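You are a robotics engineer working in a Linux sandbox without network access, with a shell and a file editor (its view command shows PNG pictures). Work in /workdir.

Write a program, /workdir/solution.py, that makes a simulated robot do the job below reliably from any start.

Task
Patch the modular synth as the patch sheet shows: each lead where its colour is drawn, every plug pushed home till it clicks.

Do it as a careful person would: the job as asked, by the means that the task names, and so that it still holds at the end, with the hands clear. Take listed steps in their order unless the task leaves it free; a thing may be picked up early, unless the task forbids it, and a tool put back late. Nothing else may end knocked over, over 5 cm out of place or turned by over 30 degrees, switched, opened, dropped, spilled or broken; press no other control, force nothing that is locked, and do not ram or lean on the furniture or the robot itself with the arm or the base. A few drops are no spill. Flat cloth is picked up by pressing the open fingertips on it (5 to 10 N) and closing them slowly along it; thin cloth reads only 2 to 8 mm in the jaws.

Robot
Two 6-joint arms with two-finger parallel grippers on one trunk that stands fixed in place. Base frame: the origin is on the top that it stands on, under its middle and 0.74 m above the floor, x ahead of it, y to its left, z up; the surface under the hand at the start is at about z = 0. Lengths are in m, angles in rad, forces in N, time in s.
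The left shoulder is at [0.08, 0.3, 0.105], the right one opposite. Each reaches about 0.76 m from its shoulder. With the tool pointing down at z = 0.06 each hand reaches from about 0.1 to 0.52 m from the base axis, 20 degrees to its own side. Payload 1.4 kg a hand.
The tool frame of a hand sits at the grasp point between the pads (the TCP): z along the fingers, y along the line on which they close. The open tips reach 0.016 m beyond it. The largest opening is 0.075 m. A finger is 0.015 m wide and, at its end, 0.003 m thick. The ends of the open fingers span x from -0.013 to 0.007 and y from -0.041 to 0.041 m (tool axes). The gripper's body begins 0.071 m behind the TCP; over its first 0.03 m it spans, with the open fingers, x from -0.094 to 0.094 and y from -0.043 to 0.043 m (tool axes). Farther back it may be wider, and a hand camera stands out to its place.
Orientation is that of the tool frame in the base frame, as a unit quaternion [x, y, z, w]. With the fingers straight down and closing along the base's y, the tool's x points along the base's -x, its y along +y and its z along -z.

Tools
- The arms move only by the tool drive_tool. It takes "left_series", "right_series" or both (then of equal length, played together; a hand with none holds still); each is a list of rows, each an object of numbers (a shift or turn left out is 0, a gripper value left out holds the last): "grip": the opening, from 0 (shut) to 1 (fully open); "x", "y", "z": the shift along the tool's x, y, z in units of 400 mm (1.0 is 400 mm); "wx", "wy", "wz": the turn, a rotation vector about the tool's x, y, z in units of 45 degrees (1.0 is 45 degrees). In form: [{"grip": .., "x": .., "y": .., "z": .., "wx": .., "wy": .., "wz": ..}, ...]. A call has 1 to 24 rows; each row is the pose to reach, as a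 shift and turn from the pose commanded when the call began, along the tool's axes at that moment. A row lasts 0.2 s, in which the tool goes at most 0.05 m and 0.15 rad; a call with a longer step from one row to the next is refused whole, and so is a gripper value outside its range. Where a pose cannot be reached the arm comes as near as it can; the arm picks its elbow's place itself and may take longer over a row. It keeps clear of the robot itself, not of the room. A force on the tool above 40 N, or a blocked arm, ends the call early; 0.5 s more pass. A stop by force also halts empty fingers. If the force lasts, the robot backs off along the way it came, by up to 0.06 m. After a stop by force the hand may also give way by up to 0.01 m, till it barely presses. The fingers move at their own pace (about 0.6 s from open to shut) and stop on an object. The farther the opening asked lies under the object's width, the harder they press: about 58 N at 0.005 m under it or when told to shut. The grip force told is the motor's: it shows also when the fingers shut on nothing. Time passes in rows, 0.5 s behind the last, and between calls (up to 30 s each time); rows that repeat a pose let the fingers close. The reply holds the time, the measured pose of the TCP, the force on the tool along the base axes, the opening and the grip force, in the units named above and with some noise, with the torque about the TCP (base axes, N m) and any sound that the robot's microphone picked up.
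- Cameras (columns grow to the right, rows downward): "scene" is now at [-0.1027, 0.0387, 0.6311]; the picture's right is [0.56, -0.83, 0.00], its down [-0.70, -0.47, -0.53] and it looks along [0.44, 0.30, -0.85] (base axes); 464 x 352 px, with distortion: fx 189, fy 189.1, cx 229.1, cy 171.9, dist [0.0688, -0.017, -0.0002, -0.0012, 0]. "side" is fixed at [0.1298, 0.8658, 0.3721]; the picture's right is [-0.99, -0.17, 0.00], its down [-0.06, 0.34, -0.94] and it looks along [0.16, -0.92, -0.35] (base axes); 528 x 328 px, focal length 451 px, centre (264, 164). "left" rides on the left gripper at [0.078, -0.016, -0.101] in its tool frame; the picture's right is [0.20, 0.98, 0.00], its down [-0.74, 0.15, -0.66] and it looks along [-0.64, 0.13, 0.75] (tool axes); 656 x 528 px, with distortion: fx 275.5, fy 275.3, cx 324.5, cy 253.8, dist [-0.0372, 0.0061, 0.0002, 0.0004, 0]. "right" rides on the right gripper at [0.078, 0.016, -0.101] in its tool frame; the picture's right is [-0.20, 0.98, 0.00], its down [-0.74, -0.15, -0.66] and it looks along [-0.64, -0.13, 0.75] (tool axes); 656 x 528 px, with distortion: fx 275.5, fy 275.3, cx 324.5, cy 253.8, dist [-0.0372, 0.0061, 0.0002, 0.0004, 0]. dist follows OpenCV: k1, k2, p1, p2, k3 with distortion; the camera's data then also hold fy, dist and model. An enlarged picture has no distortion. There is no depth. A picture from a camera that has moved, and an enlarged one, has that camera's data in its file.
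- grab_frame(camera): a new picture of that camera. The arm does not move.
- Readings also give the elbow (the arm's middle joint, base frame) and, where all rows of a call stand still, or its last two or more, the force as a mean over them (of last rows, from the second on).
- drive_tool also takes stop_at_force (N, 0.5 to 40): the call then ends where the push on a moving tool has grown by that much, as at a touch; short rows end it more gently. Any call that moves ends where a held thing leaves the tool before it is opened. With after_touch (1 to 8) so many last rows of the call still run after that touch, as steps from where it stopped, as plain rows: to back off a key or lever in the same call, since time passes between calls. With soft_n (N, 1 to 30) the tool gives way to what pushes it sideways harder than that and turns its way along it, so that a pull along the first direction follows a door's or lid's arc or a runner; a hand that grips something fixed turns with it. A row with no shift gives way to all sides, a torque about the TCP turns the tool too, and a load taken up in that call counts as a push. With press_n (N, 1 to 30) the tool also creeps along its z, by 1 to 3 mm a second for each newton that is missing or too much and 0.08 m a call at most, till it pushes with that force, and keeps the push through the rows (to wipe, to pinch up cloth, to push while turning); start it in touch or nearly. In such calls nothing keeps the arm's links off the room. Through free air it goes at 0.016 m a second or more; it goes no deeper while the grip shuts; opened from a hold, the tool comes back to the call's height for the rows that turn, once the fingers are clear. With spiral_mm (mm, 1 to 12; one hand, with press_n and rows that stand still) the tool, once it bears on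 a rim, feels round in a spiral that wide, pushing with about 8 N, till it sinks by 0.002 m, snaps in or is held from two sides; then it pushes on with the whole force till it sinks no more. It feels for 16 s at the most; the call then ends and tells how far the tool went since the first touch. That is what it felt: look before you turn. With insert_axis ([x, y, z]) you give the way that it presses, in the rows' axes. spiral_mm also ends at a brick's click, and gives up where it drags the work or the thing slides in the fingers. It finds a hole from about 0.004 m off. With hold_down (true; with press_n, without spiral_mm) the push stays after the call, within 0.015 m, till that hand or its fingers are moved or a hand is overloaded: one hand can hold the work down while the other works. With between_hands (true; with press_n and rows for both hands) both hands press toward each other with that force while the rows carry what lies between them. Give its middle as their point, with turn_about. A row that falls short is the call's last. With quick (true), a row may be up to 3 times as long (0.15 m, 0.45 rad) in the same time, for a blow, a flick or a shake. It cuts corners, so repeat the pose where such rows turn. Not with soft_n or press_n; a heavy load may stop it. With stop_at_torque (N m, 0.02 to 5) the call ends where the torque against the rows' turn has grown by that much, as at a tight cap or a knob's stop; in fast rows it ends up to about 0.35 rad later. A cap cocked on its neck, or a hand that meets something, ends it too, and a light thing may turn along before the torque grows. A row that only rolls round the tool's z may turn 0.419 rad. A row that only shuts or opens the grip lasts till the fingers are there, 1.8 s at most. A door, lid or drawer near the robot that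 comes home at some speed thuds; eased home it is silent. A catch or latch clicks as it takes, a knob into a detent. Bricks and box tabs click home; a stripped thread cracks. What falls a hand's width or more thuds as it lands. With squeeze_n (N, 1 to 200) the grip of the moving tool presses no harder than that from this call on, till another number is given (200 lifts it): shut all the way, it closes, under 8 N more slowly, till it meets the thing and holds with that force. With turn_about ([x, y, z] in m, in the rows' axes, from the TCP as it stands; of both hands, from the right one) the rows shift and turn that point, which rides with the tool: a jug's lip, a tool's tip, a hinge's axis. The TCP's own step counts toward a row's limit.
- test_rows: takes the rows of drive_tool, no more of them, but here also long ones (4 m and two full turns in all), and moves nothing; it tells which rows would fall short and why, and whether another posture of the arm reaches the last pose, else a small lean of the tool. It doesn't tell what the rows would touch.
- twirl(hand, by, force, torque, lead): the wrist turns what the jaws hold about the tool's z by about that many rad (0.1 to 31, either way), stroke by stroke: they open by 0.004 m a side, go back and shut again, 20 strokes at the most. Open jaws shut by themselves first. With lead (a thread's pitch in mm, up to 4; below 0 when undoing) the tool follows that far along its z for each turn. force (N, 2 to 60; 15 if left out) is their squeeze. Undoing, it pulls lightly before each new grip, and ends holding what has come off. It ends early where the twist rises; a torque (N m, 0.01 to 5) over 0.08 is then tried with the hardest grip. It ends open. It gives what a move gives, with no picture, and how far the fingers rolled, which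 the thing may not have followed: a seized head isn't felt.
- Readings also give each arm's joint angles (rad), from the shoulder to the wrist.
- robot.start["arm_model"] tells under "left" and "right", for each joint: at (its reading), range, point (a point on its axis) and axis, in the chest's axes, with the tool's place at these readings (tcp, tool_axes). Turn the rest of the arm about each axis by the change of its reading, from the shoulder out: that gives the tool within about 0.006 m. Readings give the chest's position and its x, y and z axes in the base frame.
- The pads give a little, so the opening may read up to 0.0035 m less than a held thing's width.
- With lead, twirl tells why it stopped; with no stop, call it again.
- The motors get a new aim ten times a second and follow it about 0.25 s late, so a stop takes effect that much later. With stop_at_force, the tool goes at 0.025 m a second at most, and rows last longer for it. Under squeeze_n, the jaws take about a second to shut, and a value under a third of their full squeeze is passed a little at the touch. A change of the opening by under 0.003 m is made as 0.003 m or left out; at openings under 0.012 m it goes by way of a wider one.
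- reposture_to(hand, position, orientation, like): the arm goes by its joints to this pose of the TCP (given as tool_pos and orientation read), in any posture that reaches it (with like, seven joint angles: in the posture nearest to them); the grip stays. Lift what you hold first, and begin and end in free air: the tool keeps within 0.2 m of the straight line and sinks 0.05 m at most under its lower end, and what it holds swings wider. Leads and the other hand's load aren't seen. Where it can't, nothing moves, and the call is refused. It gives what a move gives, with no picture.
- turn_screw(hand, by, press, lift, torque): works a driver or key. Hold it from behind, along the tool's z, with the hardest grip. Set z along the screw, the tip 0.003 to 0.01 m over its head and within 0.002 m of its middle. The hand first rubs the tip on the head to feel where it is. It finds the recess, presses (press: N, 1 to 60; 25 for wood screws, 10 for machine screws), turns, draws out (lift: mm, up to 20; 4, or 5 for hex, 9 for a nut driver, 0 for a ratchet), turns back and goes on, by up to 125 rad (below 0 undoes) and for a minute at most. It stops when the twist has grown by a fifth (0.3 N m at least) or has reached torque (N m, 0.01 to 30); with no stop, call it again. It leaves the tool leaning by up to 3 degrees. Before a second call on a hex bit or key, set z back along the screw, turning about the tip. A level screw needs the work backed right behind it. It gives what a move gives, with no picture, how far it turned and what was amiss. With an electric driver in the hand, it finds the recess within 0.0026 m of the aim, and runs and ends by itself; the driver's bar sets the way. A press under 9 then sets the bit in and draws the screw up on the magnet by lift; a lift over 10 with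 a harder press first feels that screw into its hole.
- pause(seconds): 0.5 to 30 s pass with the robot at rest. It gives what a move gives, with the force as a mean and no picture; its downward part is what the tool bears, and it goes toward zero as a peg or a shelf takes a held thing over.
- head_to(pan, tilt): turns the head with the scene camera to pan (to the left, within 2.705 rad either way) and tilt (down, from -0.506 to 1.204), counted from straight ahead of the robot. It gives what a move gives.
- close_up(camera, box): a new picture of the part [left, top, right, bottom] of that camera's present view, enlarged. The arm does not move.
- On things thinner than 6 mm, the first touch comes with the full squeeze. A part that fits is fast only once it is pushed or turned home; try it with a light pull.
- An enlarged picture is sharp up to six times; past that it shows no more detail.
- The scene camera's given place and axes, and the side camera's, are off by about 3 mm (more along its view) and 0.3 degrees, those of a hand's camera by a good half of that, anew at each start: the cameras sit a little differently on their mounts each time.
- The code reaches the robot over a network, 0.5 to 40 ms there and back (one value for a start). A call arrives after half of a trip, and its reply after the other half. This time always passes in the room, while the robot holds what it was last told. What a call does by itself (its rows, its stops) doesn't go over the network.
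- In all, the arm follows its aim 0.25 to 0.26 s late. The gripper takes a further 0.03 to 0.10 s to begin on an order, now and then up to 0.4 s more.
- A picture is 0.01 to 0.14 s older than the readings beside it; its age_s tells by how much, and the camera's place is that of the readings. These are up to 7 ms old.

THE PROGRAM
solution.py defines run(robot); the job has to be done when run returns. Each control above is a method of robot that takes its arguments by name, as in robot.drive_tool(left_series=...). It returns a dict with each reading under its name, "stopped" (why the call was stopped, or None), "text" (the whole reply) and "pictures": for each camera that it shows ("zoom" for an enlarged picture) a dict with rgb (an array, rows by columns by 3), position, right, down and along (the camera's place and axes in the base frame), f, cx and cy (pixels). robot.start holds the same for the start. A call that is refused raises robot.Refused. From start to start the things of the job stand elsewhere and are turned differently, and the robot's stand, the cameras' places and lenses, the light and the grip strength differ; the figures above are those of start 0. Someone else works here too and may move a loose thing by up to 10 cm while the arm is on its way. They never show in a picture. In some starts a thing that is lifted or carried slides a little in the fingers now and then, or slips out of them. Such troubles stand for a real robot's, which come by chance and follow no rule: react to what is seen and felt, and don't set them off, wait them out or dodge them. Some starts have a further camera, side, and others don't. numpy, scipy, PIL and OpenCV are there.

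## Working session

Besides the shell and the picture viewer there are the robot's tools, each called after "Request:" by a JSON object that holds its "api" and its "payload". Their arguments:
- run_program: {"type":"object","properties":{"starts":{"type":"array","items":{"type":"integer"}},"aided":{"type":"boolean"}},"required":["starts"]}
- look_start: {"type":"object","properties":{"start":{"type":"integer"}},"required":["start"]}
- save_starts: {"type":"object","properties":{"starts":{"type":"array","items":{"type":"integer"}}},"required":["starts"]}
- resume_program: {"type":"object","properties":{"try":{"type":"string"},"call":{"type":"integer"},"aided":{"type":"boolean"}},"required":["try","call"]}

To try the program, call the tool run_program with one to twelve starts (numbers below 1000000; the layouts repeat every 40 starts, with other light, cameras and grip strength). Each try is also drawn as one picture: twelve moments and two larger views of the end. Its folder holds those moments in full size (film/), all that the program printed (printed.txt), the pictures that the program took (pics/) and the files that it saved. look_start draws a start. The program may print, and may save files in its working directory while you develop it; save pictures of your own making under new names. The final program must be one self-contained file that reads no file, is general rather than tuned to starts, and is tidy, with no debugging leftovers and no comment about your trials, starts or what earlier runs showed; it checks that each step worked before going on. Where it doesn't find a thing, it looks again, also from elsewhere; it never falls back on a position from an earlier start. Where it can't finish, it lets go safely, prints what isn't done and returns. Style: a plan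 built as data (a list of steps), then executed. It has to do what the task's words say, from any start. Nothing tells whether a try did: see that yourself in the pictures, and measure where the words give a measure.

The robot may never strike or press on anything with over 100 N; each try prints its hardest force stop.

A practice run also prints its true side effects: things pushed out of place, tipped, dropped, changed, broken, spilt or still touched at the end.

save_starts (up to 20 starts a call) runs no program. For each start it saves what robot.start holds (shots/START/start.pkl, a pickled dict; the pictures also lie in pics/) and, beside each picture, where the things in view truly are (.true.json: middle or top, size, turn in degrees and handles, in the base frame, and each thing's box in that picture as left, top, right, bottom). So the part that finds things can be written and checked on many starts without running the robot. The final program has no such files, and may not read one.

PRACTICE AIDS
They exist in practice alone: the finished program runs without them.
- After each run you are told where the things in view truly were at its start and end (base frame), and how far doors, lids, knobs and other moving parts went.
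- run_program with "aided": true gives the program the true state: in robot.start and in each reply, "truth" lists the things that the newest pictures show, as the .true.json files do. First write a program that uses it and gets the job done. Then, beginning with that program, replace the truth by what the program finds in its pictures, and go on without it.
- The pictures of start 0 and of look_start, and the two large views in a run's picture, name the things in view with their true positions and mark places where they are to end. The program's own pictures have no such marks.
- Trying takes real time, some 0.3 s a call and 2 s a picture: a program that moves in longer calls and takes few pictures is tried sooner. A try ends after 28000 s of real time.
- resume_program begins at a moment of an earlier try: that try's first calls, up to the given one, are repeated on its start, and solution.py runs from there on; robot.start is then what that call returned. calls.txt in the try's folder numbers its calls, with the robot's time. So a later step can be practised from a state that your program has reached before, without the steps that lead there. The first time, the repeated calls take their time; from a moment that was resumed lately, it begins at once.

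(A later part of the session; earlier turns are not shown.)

```bash
cd /workdir; cat src/f_job.py
```

```text
# ---------------------------------------------------------------- the job

CLUTTER = 0.015
PLUG_WIDTH, PIN_WIDTH, CHEEK_WIDTH = (0.008, 0.0118), (0.0008, 0.0045), (0.007, 0.014)
PICK_OPENING = 0.022
# The angles between plug and fingers at which a plug may be picked up, each with its cost.
SKEWS = {-55: 0, -60: 0.05, -65: 0.1, -51: 0.15, 80: 0.05, 90: 0.1, 70: 0.1, 100: 0.3, 108: 0.5,
         118: 1.1, 128: 1.1, -85: 1.1, -105: 1.1, -118: 1.1}
# Beyond this skew the right hand can't take the plug, which is then only moved to a freer place.
HANDY_SKEWS = (-70, 110)
LEANS = (0, -12, 12, -24, 24)
PIN_HOLD, BODY_HOLD = UP * (FINGERTIP + 0.003), UP * (FINGERTIP + 0.010)
HANGING_LENGTH = 0.355
RAKE_LENGTH = 0.08
# Where the left hand looks at the leads from: its place from the panel, its heading and slant, its camera's side.
VANTAGES = (([-0.08, 0.1], -30, 0.7, 90), ([-0.16, 0.05], -30, 0.4, 180), ([-0.08, -0.05], 0, 0.4, 225))
# The plan is gone through once for each of these numbers, with so many attempts at each step that is still open.
ROUNDS = (4, 4, 3)
PATIENCE = 20
MOST_HEAVES = 4

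# `loops` names the other leads that will hang from the panel by the time this lead's second plug is picked up.
Step = namedtuple("Step", "colour jack loops")
Way = namedtuple("Way", "cost skew lean offset")


def meetings(anchor):
    """The plug's poses where it changes hands: above the hanging loops and within its lead's reach."""
    aside = 0 if anchor is None else np.clip(anchor[1] - 0.29, 0, 0.045)
    return (plug_at([0.29, 0.07 + aside, 0.19], heading(-118 + 180 * aside)),
            plug_at([0.295, 0.065 + aside, 0.195], heading(-76 + 200 * aside)))


def holding(plug, side, skew):
    """The left tool's pose that holds this plug from `side`, the plug at `skew` degrees to the fingers.

    With a skew below 0 the plug points away from the hand's camera, with one above 0 toward it.
    """
    ahead, a = plug[:3, 2], np.radians(skew)
    side = unit(side - ahead * (side @ ahead)) * np.sign(skew)
    R = axes(ahead * np.cos(a) - side * np.sin(a), ahead * np.sin(a) + side * np.cos(a))
    return pose(R, apply(plug, UP * (-0.018 if skew < 0 else -0.014)), GRASP)


def leaning(plug, degrees):
    """Upward, turned about the plug's axis."""
    return rot(plug[:3, 2] * np.radians(degrees)) @ UP


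def on_pin(plug, gap=0.0):
    """The right tool's pose that holds this plug by its pin, or waits `gap` before that."""
    ahead = plug[:3, 2]
    return pose(axes(-ahead, np.cross(ahead, leaning(plug, 45))), apply(plug, UP * gap), PIN_HOLD)


def from_behind(plug, gap=0.0):
    """The left tool's pose that holds this plug along its fingers, or waits `gap` beside and behind that.

    The camera is rolled out to the right, since below the fingers it would catch in the hanging cable.
    """
    side = leaning(plug, -55)
    return pose(axes(plug[:3, 2], -side), apply(plug, UP * -0.6 * gap) + side * gap, BODY_HOLD)


def resting(arm):
    outward = heading(35 if arm.side > 0 else 15)
    return pose(axes(0.7 * outward - 0.7 * UP, -UP), [0.3, 0.45, 0.2] if arm.side > 0 else [0.3, -0.24, 0.2])


class Job:
    def __init__(self, robot):
        self.robot, self.reply = robot, robot.start
        self.left, self.right = Arm(self, "left"), Arm(self, "right")
        self.scene = Picture(robot.start["pictures"]["scene"])
        self.cast = self.scene.table_colour()
        self.panel = None
        self.table = None
        self.patch = {}
        self.plugged = {}
        self.heard = ""
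        self.holder = None
        self.held = None
        self.skew = None
        self.setbacks = 0
        self.snags = Counter()
        self.heaves = 0
        self.stood = None
        self.tried = []
        self.misreading = {"left": np.zeros(3), "right": np.zeros(3)}

    def note(self, *args, **more): pass  #D
    def trace(self, *args): pass  #D
    def snap(self, *args): pass  #D
    def call(self, control, **arguments):
        try:
            self.reply = getattr(self.robot, control)(**arguments)
        except self.robot.Refused as refusal:
            raise Setback(f"{control} was refused: {refusal}") from refusal
        return self.reply

    def close_up(self, camera, view, point, radius):
        """An enlarged picture of what lies within `radius` of the point in this view of the camera."""
        half = view.size / 2 * min(1.0, 2 * radius / MM * view.scale(point) / view.size[0])
        centre = np.clip(view.project(point), half, view.size - half)
        box = np.round(np.r_[centre - half, centre + half]).astype(int).tolist()
        return self.robot.close_up(camera=camera, box=box)["pictures"]["zoom"]

    def scene_view(self, point, radius):
        return Picture(self.close_up("scene", self.scene, np.array(point), radius), self.cast)

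    # ---- what is where

    def seated(self, jack):
        """The pose of a plug that is home in this jack."""
        return plug_at(apply(self.panel, on_panel(JACKS[jack])), -self.panel[:3, 2])

    def anchor(self, colour):
        """Where this lead's cable leaves a plug that is already home, if one is."""
        ends = [apply(self.seated(jack), PLUG_TAIL) for jack, c in self.plugged.items() if c == colour]
        return ends[0] if ends else None

    def under_loop(self, colour, places):
        """How likely these places on the table are to lie under this lead once it is patched, from 0 to 1."""
        u, v, h = apply(inv(self.panel), places).T
        left, right = sorted(JACKS[jack][0] * MM for jack in self.patch[colour])
        beside, beyond = np.maximum(left - u, u - right), (h - v) * np.sqrt(0.5) - 0.18
        return np.clip(1 - np.maximum(beside, beyond) / 0.05, 0, 1)

    def off_synth(self, place):
        """The level direction that leads from the synth's foot to this place, and the distance."""
        u, v, h = apply(inv(self.panel), place)
        gap = np.array([u, (v - h) * np.sqrt(0.5)])
        gap -= np.clip(gap, [-0.152, -0.046], [0.152, 0.085]) + [0, 1e-4]
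        return unit(self.panel[:3, 0] * gap[0] + np.cross(UP, self.panel[:3, 0]) * gap[1]), norm(gap)

    def raised(self, M, height):
        """The pose M lifted off the table; next to the synth it backs away as it rises."""
        away, distance = self.off_synth(M[:3, 3])
        return shifted(M, UP * height + away * max(0, height - 0.02) * np.clip((0.11 - distance) / 0.04, 0, 1))

    def clearance(self, arm, M, opening, over_table=True):
        """How far the hand at M keeps from the table, its arm's foot, the synth with knobs and plugs, and the sheet."""
        fingers, body = arm.hull(opening)
        balls = np.vstack([fingers, body])
        points, radii = apply(M, balls[:, :3]), balls[:, 3]
        height = points[:, 2] - radii
        foot = norm(points - np.minimum(points * UP, 0.1) - arm.pivots[0] * [1, 1, 0], axis=1) - radii - 0.05
        room = [height[len(fingers):].min() - CLUTTER, height.min() if over_table else 1, foot.min()]
        if self.panel is not None:
            u, v, h = apply(inv(self.panel), points).T
            back = (v - h) * np.sqrt(0.5)
            outside = np.c_[abs(u) - 0.152, np.max([h - 0.004, -0.046 - back, points[:, 2] - 0.128], 0)]
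            synth = norm(np.maximum(outside, 0), axis=1) + np.minimum(outside.max(1), 0)
            sheet = 0.08 + 0.3 * points[:, 2] - back
            posts = [(uv, 0.008, 0.010) for uv in KNOBS]
            posts += [(JACKS[jack], z, 0.007) for jack in self.plugged for z in (0.008, 0.02, 0.032, 0.045)]
            gaps = [norm(np.c_[u, v, h] - on_panel(uv, z), axis=1) - r for uv, z, r in posts]
            room.append((np.min([synth, sheet] + gaps, 0) - radii).min())
        return min(room)

    def shed(self, arm, place, ahead, roll=0):
        """Level the hand at this place with its camera down and rise, so that a lead that lies over it slides off."""
        level = axes(ahead * [1, 1, 0] + 0.01 * heading(0), -UP) @ rot(UP * np.radians(roll))
        with suppress(Setback):
            arm.travel(pose(level, np.r_[place[:2], max(place[2], OVERHEAD)]))
            arm.shift(UP * (0.34 - arm.pose()[2, 3]))

    def withdraw(self, arm):
        """Take an empty hand to its rest, and out of a lead that holds it back."""
        for roll in (0, -60, 60):
            with suppress(Setback):
                if apart(arm.pose(), resting(arm))[0] > 0.04:
                    arm.travel(resting(arm))
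                return
            self.shed(arm, arm.pose()[:3, 3], arm.pose()[:3, 2], roll)
        raise Setback(f"the {arm.name} hand doesn't come free")

    def find_synth(self):
        last = [] if self.panel is None else [self.panel[:2, 3]]
        for x, y in last + [(0.45, 0.16), (0.42, -0.05), (0.42, 0.35)]:
            picture = self.scene_view([x + 0.015, y, 0.12], 0.3)
            M, score = search_panel(picture, facing_robot([x, y, PANEL_HEIGHT], PANEL_SLOPE), 170,
                                    range(-18, 19, 3), (0.93, 1, 1.07))
            self.note("synth", round(score, 2), M[:3, 3])  #D
            if score > 0.37:
                M = fit_panel(picture, M)[0]
                ray = M[:3, 3] - picture.position
                place = picture.position + ray * (PANEL_HEIGHT - picture.position[2]) / ray[2]
                yaw = np.arctan2(M[0, 0], -M[1, 0])
                self.panel = pose(rot(UP * yaw) @ facing_robot(place, PANEL_SLOPE)[:3, :3], place)
                self.note("panel at", place, np.degrees(yaw).round(1), picture=picture)  #D
                return picture
        raise Setback("the synth isn't in sight")

    def survey(self):
        """With both hands out of the way, find the synth, see which plugs are still in it and map the table."""
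        self.withdraw(self.right)
        self.withdraw(self.left)
        picture = self.find_synth()
        for jack in list(self.plugged):
            body = picture.project(apply(self.seated(jack), BODY[None] * [0.6, 0.6, 1]))
            if sum(sample(picture.tint(colour), body).mean() for colour in COLOURS) < 0.26:
                self.note("UNSEATED", jack)  #D
                del self.plugged[jack]
        self.map_table([self.scene_view([x, y, 0], 0.23) for x, y in ((0.3, 0), (0.3, 0.33), (0.16, 0.13))])

    def map_table(self, pictures):
        self.table = TableMap(pictures, self.panel, [self.seated(jack) for jack in self.plugged])

    def begin(self):
        self.left.shift([-0.04, 0, 0.03])
        for arm in (self.right, self.left):
            arm.travel(resting(arm), span=1)
        for pan, tilt in ((0.12, 0.9), (0.3, 0.75), (-0.05, 0.8)):
            self.call("head_to", pan=pan, tilt=tilt)
            self.scene = Picture(self.robot.grab_frame(camera="scene")["pictures"]["scene"])
            with suppress(Setback):
                self.survey()
                for radius in (0.3, 0.38):
                    self.patch = read_sheet(self.scene_view(self.panel[:3, 3] + [0.1, 0, 0.13], radius), self.panel)
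                    if self.patch:
                        self.stood = self.panel
                        return
        raise Setback("the synth or its patch sheet can't be made out")

    def watch(self, arm, colour, guess, reach):
        """The pose of the plug that should be near `guess`, as this arm's camera and readings have it."""
        sights = []
        for radius in (0.03 + 0.7 * reach, 0.04 + 1.6 * reach):
            picture = arm.close_view(apply(guess, PLUG_MIDDLE), radius)
            depth = 0.004 + 0.3 * reach
            if self.holder is None:
                plug, match, share = fit_lying(picture, colour, guess, reach, depth)
            elif arm is self.left:
                spotted, match = spot_plug(picture, colour, guess, reach)
                plug, share = fit_plug(picture, colour, spotted, 0.12, depth)
            else:
                spotted, match = spot_plug(picture, colour, guess, reach, 0.007)
                pivots = range(-42, 43, 7) if reach > 0.02 else (-5, 0, 5)
                plug, share = fit_front(picture, colour, spotted, self.left.pose()[:3, 1], pivots, depth)
            self.note("watch", arm.name, round(match, 2), round(share, 2), (plug[:3, 3] - guess[:3, 3]) * 1000, np.degrees(np.cross(guess[:3, 2], plug[:3, 2])).round(), "in tool", (inv(arm.pose()) @ plug)[:3, 3] * 1000, picture=picture, plug=plug)  #D
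            if match > 0.22 and share > 0.28:
                sights.append((share, plug))
                if share > 0.5 or (reach < 0.03 and self.holder):
                    break
            reach = 1.5 * reach if self.holder else max(1.5 * reach, 0.025)
        if not sights:
            raise Setback(f"the {arm.name} hand's camera doesn't show the {colour} plug where it should be")
        return max(sights, key=lambda sight: sight[0])[1]

    def holds(self, arm, widths):
        if not widths[0] < arm.opening() < widths[1]:
            raise Setback(f"the {arm.name} hand's opening reads {arm.opening() / MM:.1f} mm: it has no proper hold")

    # ---- picking a plug up

    def tried_at(self, plug):
        """The ways in which a plug was tried for at this place before; None stands for raking or pinching."""
        return [way for place, way in self.tried if norm(place - apply(plug, PLUG_MIDDLE)) < 0.012]

    def way_to(self, plug):
        """The cheapest way to pick this plug up, if there is one. A way that was tried here in vain costs more."""
        others = sum(self.table.layers.values())
        others *= 1 - filled(others.shape, self.table.shadow(apply(plug, np.vstack([BODY, TAPER]) * [1.15, 1.15, 1])))
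        others += 2 * cv2.erode(others, np.ones((6, 6)))
        across = np.cross(UP, plug[:3, 2])
        crowding = {}
        for offset in (0, -0.003, 0.003):
            spots = [apply(plug, UP * z) + across * (offset + side * (PICK_OPENING / 2 + d))
                     for side in (-1, 1) for d in (-0.001, 0.002, 0.005) for z in np.arange(-26, -5, 2) * MM]
            crowding[offset] = 2 * sample(others, self.table.shadow(np.array([spots]))).mean() + 30 * abs(offset)
        offset = min(crowding, key=crowding.get)
        ways, tried = [], [way for way in self.tried_at(plug) if way]
        for skew, lean in product(SKEWS, LEANS):
            M = holding(plug, leaning(plug, lean), skew)
            room = min(self.clearance(self.left, self.raised(M, z), PICK_OPENING, False) for z in (0, 0.02, 0.06))
            if room > 0.005:
                q, margin = self.left.reach(self.raised(M, -0.005))
                margin = min(margin, self.left.solve(self.raised(M, 0.06), q)[1])
                cost = (crowding[offset] + SKEWS[skew] + (lean / 35) ** 2
                        + 60 * max(0, 0.02 - room) + 4 * max(0, 0.25 - margin)
                        + sum(0.3 + 0.5 * (abs(way.skew - skew) + abs(way.lean - lean) < 20) for way in tried))
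                if margin > 0.08 and cost < 2.3:
                    ways.append((Way(cost, skew, lean, offset), q))
        return next((way for way, q in sorted(ways, key=lambda way: way[0]) if self.left.may_take(q)), None)
< truncated lines 286-525 >
...)
        left.grip(0.03)
        left.shift(left.pose()[:3, 2] * -0.05 + UP * 0.015)

    def take_back(self, step):
        left, right, meeting = self.left, self.right, meetings(self.anchor(step.colour))[1]
        right.move(shifted(on_pin(meeting), self.misreading["right"]), step=0.02)
        self.holds(right, PIN_WIDTH)
        plug = shifted(right.pose() @ self.held, -self.misreading["right"])
        left.travel(from_behind(shifted(meeting, self.misreading["left"]), 0.045), span=0.1)
        self.take(left, step.colour, plug, from_behind, 0.015, PLUG_WIDTH)
        self.held = plug_at(self.held[:3, 3] * [1, 0, 1], self.held[:3, 2] * [1, 0, 1])
        self.snap()  #D
        right.grip(0.018)
        right.shift(plug[:3, 2] * 0.03)
        right.travel(resting(right), span=0.1)
        self.holds(left, PLUG_WIDTH)

    # ---- pushing a plug home

    def sight_panel(self, picture, panel, reach):
        """The panel's pose as this picture of the left camera and that arm's readings have it."""
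        panel, score = search_panel(picture, panel, reach, (-6, -3, 0, 3, 6), (0.92, 1, 1.08))
        panel, share = fit_panel(picture, panel)
        self.note("panel", round(score, 2), round(share, 2), panel[:3, 3], panel[:3, 2])  #D
        if score < 0.31 or share < 0.07:
            self.note("lost", picture=picture, panel=panel)  #D
            raise Setback("the left hand's camera doesn't make out the panel")
        return panel

    def sight_jack(self, step, panel, reach=20):
        """From the left camera: the panel's pose, and the pin's tip in its frame, counted from the jack."""
        picture, tool = self.left.view(), self.left.pose()
        panel = self.sight_panel(picture, panel, reach)
        guesses = tool @ self.held, spot_plug(picture, step.colour, tool @ self.held, 0.006)[0]
        plug, share = max((fit_plug(picture, step.colour, guess, 0.004, 0.0002, 0.005) for guess in guesses),
                          key=lambda fit: fit[1])
        if share > 0.72 and abs((inv(tool) @ plug)[1, 3]) < 0.006:
            self.held = inv(tool) @ plug
        tip = apply(inv(panel) @ tool @ self.held, PLUG_TIP) - on_panel(JACKS[step.jack])
        self.note("in hand", round(share, 2), self.held[:3, 3] * 1000, self.held[:3, 2], "tip", tip * 1000, picture=picture, plug=tool @ self.held, panel=panel)  #D
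        return panel, tip

    def facing_jack(self, jack, panel, roll, tip):
        """The left tool's pose that has the held plug square to the panel, its tip at `tip` from the jack."""
        square = axes(-panel[:3, 2], -panel[:3, 1]) @ rot(UP * np.radians(roll))
        return pose(square @ axes(self.held[:3, 2], heading(0)).T, apply(panel, on_panel(JACKS[jack]) + tip),
                    apply(self.held, PLUG_TIP))

    def best_roll(self, jack):
        """The camera as far out to the right as the wrist and the plugs next to this jack allow."""
        def merit(roll):
            far, home = [self.facing_jack(jack, self.panel, roll, UP * height) for height in (0.055, -0.014)]
            return (-roll / 45 + 300 * min(self.clearance(self.left, home, 0.012), 0.003)
                    + 10 * min(self.left.reach(far)[1], self.left.reach(home)[1], 0.2))
        return max((-50, -40, -30, -20), key=merit)

    def probe(self, step, panel, target):
        """Touch the jack with the pin and feel on by steps. Tells where the tip is, and whether it has entered."""
        left = self.left
        left.touch(target, 0.004)
        panel, tip = self.sight_jack(step, panel)
        enough = np.clip(tip[2] - 0.0015, -0.0055, -0.003)
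        for depth in (0.009, 0.016):
            if norm(tip[:2]) > 0.0025 or (tip[2] > -0.002 and left.load() > 11):
                break
            left.touch(shifted(left.pose(), panel[:3, 2] * -depth), 0.004)
            panel, tip = self.sight_jack(step, panel)
            if norm(tip[:2]) < 0.0027 and tip[2] < enough:
                return tip, True
        return tip, False

    def regrip(self):
        """Let go of a plug that sticks in its jack, so that it settles straight, and take it anew."""
        self.left.grip(0.016)
        self.left.grip(0)
        self.holds(self.left, PLUG_WIDTH)

    def press(self, step, panel):
        """Push the entered plug harder and harder till it clicks. Tells where its tip is then."""
        left = self.left
        for force in (22, 26, 32, 38):
            left.push(self.held[:3, 2] * 0.144, force)
            self.note("push", force, self.reply["stopped"] and self.reply["stopped"][:17], self.reply["left_ft_force"], self.heard)  #D
            panel, tip = self.sight_jack(step, panel, 30)
            if "snap" in self.heard or norm(tip[:2]) > 0.004 or not -0.02 < tip[2] < -0.003:
                break
            if tip[2] < -0.008:
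                self.regrip()
        return tip

    def back_off(self, step, panel, tip):
        """Take the pin off the panel or, with a pull too light to drag the synth, out of the jack."""
        left = self.left
        for _ in range(5):
            if tip[2] > -0.006 or not left.push(self.held[:3, 2] * -0.024, 8):
                left.touch(shifted(left.pose(), panel[:3, 2] * (0.012 - 3 * np.clip(tip[2], -0.003, 0))), 0.01)
                return
            tip = self.sight_jack(step, panel, 30)[1]
            if tip[2] < -0.008:
                self.regrip()
        raise Setback("the plug sticks in the jack without having clicked")

    def push_home(self, step):
        left, roll, drift = self.left, self.best_roll(step.jack), np.zeros(3)
        self.note("roll", roll)  #D
        left.travel(self.facing_jack(step.jack, self.panel, roll, UP * 0.055), self.anchor(step.colour))
        self.holds(left, PLUG_WIDTH)
        panel, tip = self.sight_jack(step, self.panel, 44)
        for _ in range(12):
            for _ in range(4):
                left.move(self.facing_jack(step.jack, panel, roll, UP * (0.022 if tip[2] > 0.035 else 0.008)), 0.01)
                panel, tip = self.sight_jack(step, panel)
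                if 0.004 < tip[2] < 0.012 and norm(tip[:2]) < 0.003:
                    break
            self.holds(left, PLUG_WIDTH)
            self.heard = ""
            tip, entered = self.probe(step, panel, self.facing_jack(step.jack, panel, roll, UP * -0.007 - drift))
            if entered and "snap" not in self.heard:
                tip = self.press(step, panel)
            if "snap" in self.heard and tip[2] < -0.006:
                self.plugged[step.jack], self.holder = step.colour, None
                # The jaws centre the plug, so what it seems to be off centre is the camera's error.
                left.sideways_error += self.held[1, 3]
                left.grip(0.017)
                left.shift(panel[:3, 2] * 0.05 + UP * 0.01)
                left.shift(UP * 0.04)
                return
            self.back_off(step, panel, tip)
            if abs(tip[2]) < 0.003:
                # The tip stood on the panel, which tells how far from the camera it really is.
                ray = unit(apply(self.held, PLUG_TIP) - left.mount)
                self.held = shifted(self.held, ray * 0.7 * tip[2] / ray[2])
                drift = np.clip(drift + 0.45 * tip * [1, 1, 0], -0.005, 0.005)
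            if tip[2] < -0.018:
                raise Setback("the plug has slid in the fingers")
            tip = UP * 0.012
        raise Setback("the plug didn't click")

    # ---- when a step doesn't work

    def lay_down(self, arm, step):
        """Set the held plug down on a free spot, level, side-on to the robot and with its tail toward its lead."""
        anchor = self.anchor(step.colour)
        origin = self.table.middle(step.colour) if anchor is None else anchor
        spot = self.free_spot(step, origin)

        def merit(M):
            ahead = M[:3, :3] @ self.held[:3, 2]
            margin = min(arm.reach(shifted(M, UP * z))[1] for z in (0, 0.06))
            return (5 * min(margin, 0.2) + 40 * min(self.clearance(arm, M, 0.03, False), 0.025)
                    - abs(ahead[2]) - 0.4 * ahead[0] ** 2 + 0.3 * ahead @ unit(spot - origin))

        M = max((pose(axes(ahead * slant - UP, -ahead), spot + UP * 0.008, apply(self.held, PLUG_MIDDLE))
                 for ahead in map(heading, range(0, 360, 20)) for slant in (-0.6, 0, 0.7)), key=merit)
        lowest = apply(M @ self.held, [PLUG_TIP, PLUG_TAIL])[:, 2].min()
        M = shifted(M, UP * max(0, 0.008 - lowest))
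        self.note("lay down", spot, M[:3, 2], M[:3, :3] @ self.held[:3, 2])  #D
        arm.come_down(shifted(M, UP * 0.06), anchor)
        arm.land(M, 0.015)

    def hooked(self, colour):
        """The end of the synth (-1 left, 1 right, 0 neither) round whose front foot this lead seems to be looped."""
        if self.snags[colour] < 2 or self.anchor(colour) is not None:
            return 0
        lead = self.table.place(np.argwhere(self.table.layers[colour] > 0.5))
        for end in (-1, 1):
            corner = apply(self.panel, on_panel((138 * end, -65)))
            self.note("corner", end, norm((lead - corner)[:, :2], axis=1).min(initial=1))  #D
            if (norm((lead - corner)[:, :2], axis=1) < 0.018).any():
                return end
        return 0

    def unhook(self, colour, end):
        """Lift this end of the synth by its cheek and set it down a little farther back, outside the loop."""
        left, panel, cheek = self.left, self.panel, on_panel((146 * end, -25))
        backward = np.cross(UP, panel[:3, 0])
        room = min(0.05, 0.035 - (apply(panel, cheek) - apply(self.stood, cheek)) @ backward)
        far_foot = apply(panel, on_panel((-128 * end, 0))) * [1, 1, 0]
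        lift, swing = [pose(rot(axis * end / 0.274), far_foot, far_foot) for axis in (backward * -0.02, UP * room)]

        def on_cheek(height):
            R = axes(-panel[:3, 2], -panel[:3, 1]) @ rot([0, np.radians(33), 0])
            return pose(R, apply(panel, cheek + UP * height), UP * FINGERTIP)

        self.note("UNHOOK", room, self.clearance(left, on_cheek(0.012), 0.022))  #D
        if self.heaves >= MOST_HEAVES:
            raise Setback("the lead stays caught under the synth")
        self.snags[colour] -= 1
        if self.clearance(left, on_cheek(0.012), PICK_OPENING) < 0:
            return
        self.heaves += 1
        left.grip(PICK_OPENING)
        left.come_down(on_cheek(0.06))
        for height in (0.03, 0.012):
            panel = self.sight_panel(left.view(), panel, 44)
            left.move(on_cheek(height), 0.01)
        panel = self.sight_panel(left.view(), panel, 20)
        left.land(on_cheek(-0.008))
        left.grip(0)
        self.note("on cheek", picture=left.view(), panel=panel)  #D
        self.holds(left, CHEEK_WIDTH)
        with suppress(Setback):
            left.heave(*[M @ left.pose() for M in (lift, swing @ lift, swing)])
        # Fingers that have slipped off the cheek stay shut, since a knob is near.
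        if left.opening() > CHEEK_WIDTH[0]:
            left.grip(PICK_OPENING)
        left.shift(panel[:3, 2] * 0.05)
        left.go_up()
        self.survey()

    def let_go(self, step):
        """Take the free hand away, then lay down what the other one holds."""
        holder, self.holder = self.holder, None
        for arm in sorted((self.right, self.left), key=lambda arm: arm is holder):
            if apart(arm.pose(), resting(arm))[0] < 0.04:
                continue
            with suppress(Setback):
                if arm is holder and arm.opening() > PIN_WIDTH[0]:
                    arm.shift(arm.pose()[:3, 2] * -0.03)
                    self.lay_down(arm, step)
            with suppress(Setback):
                arm.grip(0.026)
                arm.shift(arm.pose()[:3, 2] * -0.045 + UP * 0.02)
                arm.go_up()
            with suppress(Setback):
                self.withdraw(arm)

    def plug_in(self, step):
        self.note("STEP", step)  #D
        try:
            self.survey()
            if end := self.hooked(step.colour):
                self.unhook(step.colour, end)
            self.pick_up(step)
            self.hand_over(step)
            self.take_back(step)
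            self.push_home(step)
            self.setbacks, self.tried = 0, []
        except Setback as setback:
            print(f"{step.colour} into {step.jack}: {setback}")
            self.note("SETBACK", step.colour, step.jack, setback)  #D
            self.snap()  #D
            self.snags[step.colour] += isinstance(setback, Snag)
            self.setbacks += 1
            self.let_go(step)
        if self.setbacks >= PATIENCE:
            raise Setback(f"{PATIENCE} attempts in a row brought no plug home")


def make_plan(job):
    """The steps, lead by lead and the left jack first, in the order that buries the fewest plugs under loops.

    A jack right below another one is served before that one, whose cable would hang in its way.
    """
    colours = list(job.patch)
    places = {c: np.array([apply(M, PLUG_MIDDLE) for M in job.table.plugs(c)[:2]] or [job.table.middle(c)])
              for c in colours}
    covers = {(a, b): a != b and job.table.covers(a, b) for a in colours for b in colours}

    def steps(order):
        ends = [(colour, jack) for colour in order for jack in sorted(job.patch[colour], key=JACKS.get)]
        ranked = []
        for _, jack in ends:
            column = [end for end in ends if abs(JACKS[end[1]][0] - JACKS[jack][0]) < 20]
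            ranked += [end for end in sorted(column, key=lambda end: JACKS[end[1]][1])
                       if JACKS[end[1]][1] <= JACKS[jack][1] and end not in ranked]
        return [Step(colour, jack, order[:order.index(colour)]) for colour, jack in ranked]

    def cost(order):
        sequence = [step.colour for step in steps(order)]
        total = 0.4 * sum(i - sequence.index(colour) for i, colour in enumerate(sequence))
        for a, b in permutations(colours, 2):
            begun = sequence[:sequence.index(b)].count(a)
            total += (begun == 2) * 2 * job.under_loop(a, places[b]).mean()
            total += (begun > 0) * (0.5 * covers[b, a] + 3 * places[b][:, 0].mean())
        return total

    return steps(min(permutations(colours), key=cost))


def run(robot):
    job, plan = Job(robot), []
    try:
        job.begin()
        plan = make_plan(job)
        job.note("plan", [step.jack for step in plan])  #D
        for attempts in ROUNDS:
            for step in plan:
                for _ in range(attempts):
                    if step.jack not in job.plugged:
                        job.plug_in(step)
            job.survey()
    except Setback as setback:
        print(f"Stopped: {setback}")
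    missing = [f"{step.colour} into {step.jack}" for step in plan if step.jack not in job.plugged]
    print("All leads are patched." if plan and not missing else f"Not done: {', '.join(missing) or 'all leads'}")
```

```bash
cd /workdir; sed -n 284,528p src/f_job.py
```

```text
                    ways.append((Way(cost, skew, lean, offset), q))
        return next((way for way, q in sorted(ways, key=lambda way: way[0]) if self.left.may_take(q)), None)

    def find_plugs(self, colour):
        """The loose plugs of this colour with their ways; if the head sees none, as the left hand sees them."""
        loose = 2 - list(self.plugged.values()).count(colour)
        for lookout in (None, [0.28, 0.33, 0.15], [0.28, 0.1, 0.13], [0.2, 0.12, 0.15]):
            if lookout:
                self.left.travel(pose(axes(-UP, -heading(0)), lookout))
                self.map_table([self.left.view()])
            plugs = [(plug, self.way_to(plug)) for plug in self.table.plugs(colour)[:loose]]
            self.note("plugs", colour, self.table.scores[0], [(p[:2, 3], np.degrees(np.arctan2(p[1, 2], p[0, 2])).round(), w and np.round(w, 3)) for p, w in plugs], table=[p for p, _ in plugs])  #D
            if plugs:
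                return sorted(plugs, key=lambda found: found[1].cost - 4 * found[0][0, 3] if found[1] else np.inf)
        return [(None, None)]

    def rake(self, step, plug):
        """Drag a plug that can't be gripped toward open table with the shut fingertips.

        Where they have tried that or can't get behind the plug, they catch its cable instead.
        """
        left, place = self.left, apply(plug, PLUG_MIDDLE)
        tries = len(self.tried_at(plug)) + (self.off_synth(place)[1] < 0.012)
        self.tried.append((place, None))
        if tries % 3:
            cable = self.table.place(np.argwhere(self.table.layers[step.colour] > 0.5))
            behind_tail = apply(plug, PLUG_TAIL - UP * 0.025 * (tries % 3))
            place = min(cable, key=lambda p: norm(p - behind_tail) + 5 * max(0, 0.024 - self.off_synth(p)[1]))
        away, distance = self.off_synth(place)
        if distance > 0.09:
            away = unit(self.free_spot(step, place) - place + 1e-4 * heading(0))
        elif abs(away @ self.panel[:3, 0]) > 0.7:
            away = unit(away - 0.7 * heading(0))
        beyond = place - apply(plug, PLUG_MIDDLE) - away * np.clip(distance - 0.004, 0.003, 0.022) - UP * PLUG_RADIUS

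        def behind(R, height):
            return self.raised(pose(R, apply(plug, PLUG_MIDDLE) + beyond, UP * FINGERTIP), height)

        def merit(R):
            poses = [behind(R, 0.06), behind(R, 0), shifted(behind(R, 0), away * RAKE_LENGTH)]
            room = min(self.clearance(left, M, 0, False) for M in poses[:2])
            return (5 * min(0.2, *(left.reach(M)[1] for M in poses)) + 60 * min(room, 0.01)
                    - 0.3 * abs(R[:, 0] @ away) + 0.3 * R[:, 2] @ (away - UP))

        R = max((axes(heading(toward) * slant - UP, rot(UP * np.radians(turn)) @ away)
                 for toward in range(-120, 121, 40) for slant in (0.4, 0.8) for turn in (-120, -90, -60, 60, 90, 120)),
                key=merit)
        self.note("rake", tries, place, away, distance, R[:, 2], R[:, 0], merit(R))  #D
        left.grip(0)
        left.come_down(behind(R, 0.06), span=1)
        with suppress(Setback):
            plug = self.watch(left, step.colour, plug, 0.025)
            left.move(behind(R, 0.025))
            plug = self.watch(left, step.colour, plug, 0.008)
        left.land(behind(R, -0.004))
        self.snap()  #D
        with suppress(Setback):
            left.move(shifted(left.pose(), away * RAKE_LENGTH - UP * 0.005), 0.01)
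        self.snap()  #D
        left.touch(shifted(left.pose(), UP * 0.06), 0.015)

    def look_round(self):
        """Views of the synth's front from the head and from three places of the left hand."""
        views = [(self.scene_view(self.panel[:3, 3] - [0.08, 0, 0.02], 0.23), self.panel)]
        for place, toward, slant, side in VANTAGES:
            R = axes(heading(toward) * slant - UP, heading(side))
            self.left.travel(pose(R, np.r_[self.panel[:2, 3] + place, 0.2]))
            picture, panel = self.left.view(), views[-1][1]
            with suppress(Setback):
                panel = self.sight_panel(picture, panel, 44)
            views.append((picture, panel))
        return views

    def pinch_on(self, leads, colour):
        """The left tool's pose for pinching this lead far from its seated plug, and the length of cable between."""
        others = KDTree(np.vstack([points for c, points in leads.items() if c != colour] + [UP]))
        jaws = [(0, side * PICK_OPENING / 2, z) for side in (-1, 0, 1) for z in (FINGERTIP, 0, -0.02)]
        aims = [-UP] + [heading(toward) * slant - UP for toward in range(-120, 121, 40) for slant in (0.45, 0.9)]
        pinches = []
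        for place, direction, length in along_lead(leads[colour], self.anchor(colour)):
            worth = 15 * length - 0.7 * sum(norm(place - tried) < 0.02 for tried, _ in self.tried)
            for aim, sense in product(aims if length > 0.08 else [], (-1, 1)):
                R = axes(aim, direction * sense)
                M = pose(R, place + R[:, 2] * min(0.008, place[2] + 0.003), UP * FINGERTIP)
                room = self.clearance(self.left, M, PICK_OPENING, False)
                if room > 0.002:
                    askew = abs(direction @ R[:, 2]) + abs(R[2, 1]) * (3 if place[2] < 0.014 else 0.3)
                    free = others.query(apply(M, jaws))[0].min()
                    pinches.append((worth - askew + 40 * min(room, 0.015) + 80 * min(free, 0.012), place, length, M))
        for _, place, length, M in sorted(pinches, key=lambda pinch: -pinch[0]):
            (q, margin), before = self.left.reach(M), M @ pose(np.eye(3), UP * -0.05)
            if (min(margin, self.left.solve(before, q)[1]) > 0.12
                    and self.clearance(self.left, before, PICK_OPENING) > 0.01 and self.left.may_take(q)):
                self.tried.append((place, None))
                return M, length
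        raise Setback("the lead offers no place to be pinched")

    def fish(self, step):
        """Pinch a lead whose loose plug lies badly, and lift it out over open table as far as it stays slack."""
        left, anchor, views = self.left, self.anchor(step.colour), self.look_round()
        self.note("views", views=views)  #D
        pinch, length = self.pinch_on(leads_in_space(views), step.colour)
        on_lead, panel, slack = inv(self.panel) @ pinch, views[-1][1], min(0.9 * length, 0.21)
        self.note("fish", apply(self.panel @ on_lead, GRASP), slack, (self.panel @ on_lead)[:3, 2], (self.panel @ on_lead)[:3, 0])  #D
        left.grip(PICK_OPENING)
        left.come_down(panel @ on_lead @ pose(np.eye(3), UP * -0.05))
        with suppress(Setback):
            panel = self.sight_panel(left.view(), panel, 44)
            left.move(panel @ on_lead @ pose(np.eye(3), UP * -0.025), 0.01)
            panel = self.sight_panel(left.view(), panel, 20)
        left.land(panel @ on_lead)
        left.grip(0)
        self.note("pinched", picture=left.view())  #D
        self.holds(left, (PIN_WIDTH[0], PLUG_WIDTH[1]))
        outward = unit(unit((self.free_spot(step, anchor) - anchor) * [1, 1, 0]) - heading(0))
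        for rise in (0.7, -0.1):
            place = anchor + slack * unit(outward + UP * rise)
            R = axes(0.6 * unit((place - left.pivots[0]) * [1, 1, 0]) - UP, left.pose()[:3, 0])
            left.move(pose(R, place, GRASP), 0.02)
            self.snap()  #D

    def grab(self, colour, plug, way):
        """Steer the left hand down onto this plug by its camera, shut it and lift the plug."""
        left = self.left

        def above(height):
            M = holding(plug, leaning(plug, way.lean), way.skew)
            return self.raised(shifted(M, unit(np.cross(UP, plug[:3, 2])) * way.offset), height)

        left.grip(PICK_OPENING)
        left.come_down(above(0.06), span=1)
        try:
            mapped, plug = plug, self.watch(left, colour, plug, 0.025)
        except Setback:
            # A plug that the head sees but that isn't on the table may hang from this very hand.
            if self.setbacks:
                left.go_up()
                self.shed(left, np.array([0.32, 0.08, 0.22]), heading(-45))
            raise
        if plug[:3, 2] @ mapped[:3, 2] < 0.85:
            way = self.way_to(pose(plug[:3, :3], apply(mapped, PLUG_MIDDLE), PLUG_MIDDLE)) or way
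            self.note("other way", way)  #D
            left.go_up()
            left.come_down(above(0.06))
            plug = self.watch(left, colour, plug, 0.015)
        for _ in range(3):
            left.move(above(0.018))
            plug = self.watch(left, colour, plug, 0.008)
            if apart(left.pose(), above(0))[1] > 0.7:
                raise Setback("the plug has turned away under the hand")
            if norm((apply(left.pose(), GRASP) - apply(above(0), GRASP))[:2]) < 0.006:
                break
        left.land(above(-0.002))
        short = (apply(left.pose(), GRASP) - apply(above(0), GRASP))[2]
        if short > 0.003 and left.force()[2] < 5:
            left.land(above(-0.002 - short))
        left.grip(0)
        self.held, self.skew = inv(left.pose()) @ plug, way.skew
        self.held[1, 3] = 0
        self.holds(left, PLUG_WIDTH)
        self.holder = left
        left.move(self.raised(left.pose(), 0.06))
        left.go_up()
        self.holds(left, PLUG_WIDTH)

    def pick_up(self, step):
        (plug, way), *others = self.find_plugs(step.colour)
        anchored = self.anchor(step.colour) is not None
        if anchored and not (way and way.cost < 1.4) and self.setbacks % 3 < 2:
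            self.fish(step)
            raise Setback("the plug lay badly and has been pulled out by its cable first")
        if plug is None:
            raise Setback(f"no loose {step.colour} plug is in sight")
        if not way:
            self.rake(step, plug)
            raise Setback("the plug lay where it can't be gripped and has been raked out first")
        self.tried.append((apply(plug, PLUG_MIDDLE), way))
        self.grab(step.colour, plug, way)
        if not HANDY_SKEWS[0] < self.skew < HANDY_SKEWS[1]:
            raise Setback("the plug lay awkwardly and goes to a freer place first")
        stays_handy = any(way and way.cost + sum(self.under_loop(c, other[:3, 3]) for c in step.loops) < 0.8
                          and self.off_synth(other[:3, 3])[1] > 0.115 for other, way in others)
        if not anchored and not stays_handy:
            self.draw_out(step)

    def free_spot(self, step, anchor):
        """The clearest place on the table that the left hand reaches, and this lead from the anchor."""
        cells = np.moveaxis(np.mgrid[140:220:5, 275:560:5], 0, -1).reshape(-1, 2)
        places = self.table.place(cells)
        merit = np.minimum(self.table.room(step.colour)[tuple(cells.T)], 0.05) - 0.1 * abs(places[:, 1] - anchor[1])
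        merit -= 0.05 * sum(self.under_loop(colour, places) for colour in step.loops)
        merit -= np.maximum(0, norm(places - anchor, axis=1) + 0.06 - LEAD_REACH)
        merit -= np.maximum(0, norm(places - meetings(None)[1][:3, 3], axis=1) - LEAD_REACH)
        merit -= 0.7 * np.maximum(0, places[:, 0] - (self.panel[0, 3] - 0.19))
        merit -= np.maximum(0, 0.2 - norm((places - self.left.pivots[0])[:, :2], axis=1))
        return places[merit.argmax()]

    def draw_out(self, step):
        """Lift the whole lead by the held plug, so that its other plug comes down on a free spot."""
        spot = self.free_spot(step, apply(self.seated(step.jack), PLUG_TAIL))
        plugs = [plug_at(spot + ahead * 0.08 + UP * HANGING_LENGTH, ahead) for ahead in map(heading, range(0, 360, 20))]
        now = self.left.joints()

        def merit(M):
            q, margin = self.left.reach(M)
            return 20 * min(margin, 0.2) - norm(q - now)

        self.note("draw out", spot)  #D
        self.left.travel(max((holding(plug, leaning(plug, lean), self.skew)
                              for plug in plugs for lean in (-80, -50, 50, 80)), key=merit))
        self.snap()  #D

    # ---- changing hands

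    def take(self, arm, colour, plug, aim, gap, widths):
        """Steer the open hand by its camera to aim(plug), by way of aim(plug, gap), and shut it on the plug."""
        expected, opening, deeper = plug[:3, 3], arm.opening(), np.eye(4)
        plug = self.watch(arm, colour, shifted(plug, self.misreading[arm.name]), 0.035)
        for _ in range(3):
            for away in (gap, 0, 0, 0):
                arm.move(aim(plug, away) @ deeper, step=0.01)
                plug = self.watch(arm, colour, plug, 0.008)
                if (abs((inv(arm.pose()) @ aim(plug) @ deeper)[:3, 3]) < [0.0025, 0.0035, 0.0025]).all():
                    break
            self.misreading[arm.name] = plug[:3, 3] - expected
            held = inv(arm.pose()) @ plug
            if widths[0] < arm.grip(0) < widths[1]:
                self.holder, self.held = arm, held
                return
            deeper[2, 3] += 0.002 if arm.opening() < widths[0] else -0.002
            arm.grip(opening)
        raise Setback(f"the {arm.name} hand gets no proper hold of the plug")

    def hand_over(self, step):
        left, right, anchor = self.left, self.right, self.anchor(step.colour)
        meeting = meetings(anchor)[0]
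        left.travel(holding(meeting, leaning(meeting, 45), min(self.skew, 92)), anchor)
        self.holds(left, PLUG_WIDTH)
        plug = left.pose() @ plug_at(self.held[:3, 3], rot([0, np.radians(self.skew), 0]) @ UP)
        right.grip(0.018)
        right.travel(on_pin(shifted(plug, self.misreading["right"]), 0.05), span=1)
        self.take(right, step.colour, plug, on_pin, 0.02, PIN_WIDTH)
        left.grip(0.03)
        left.shift(left.pose()[:3, 2] * -0.05 + UP * 0.015)
```

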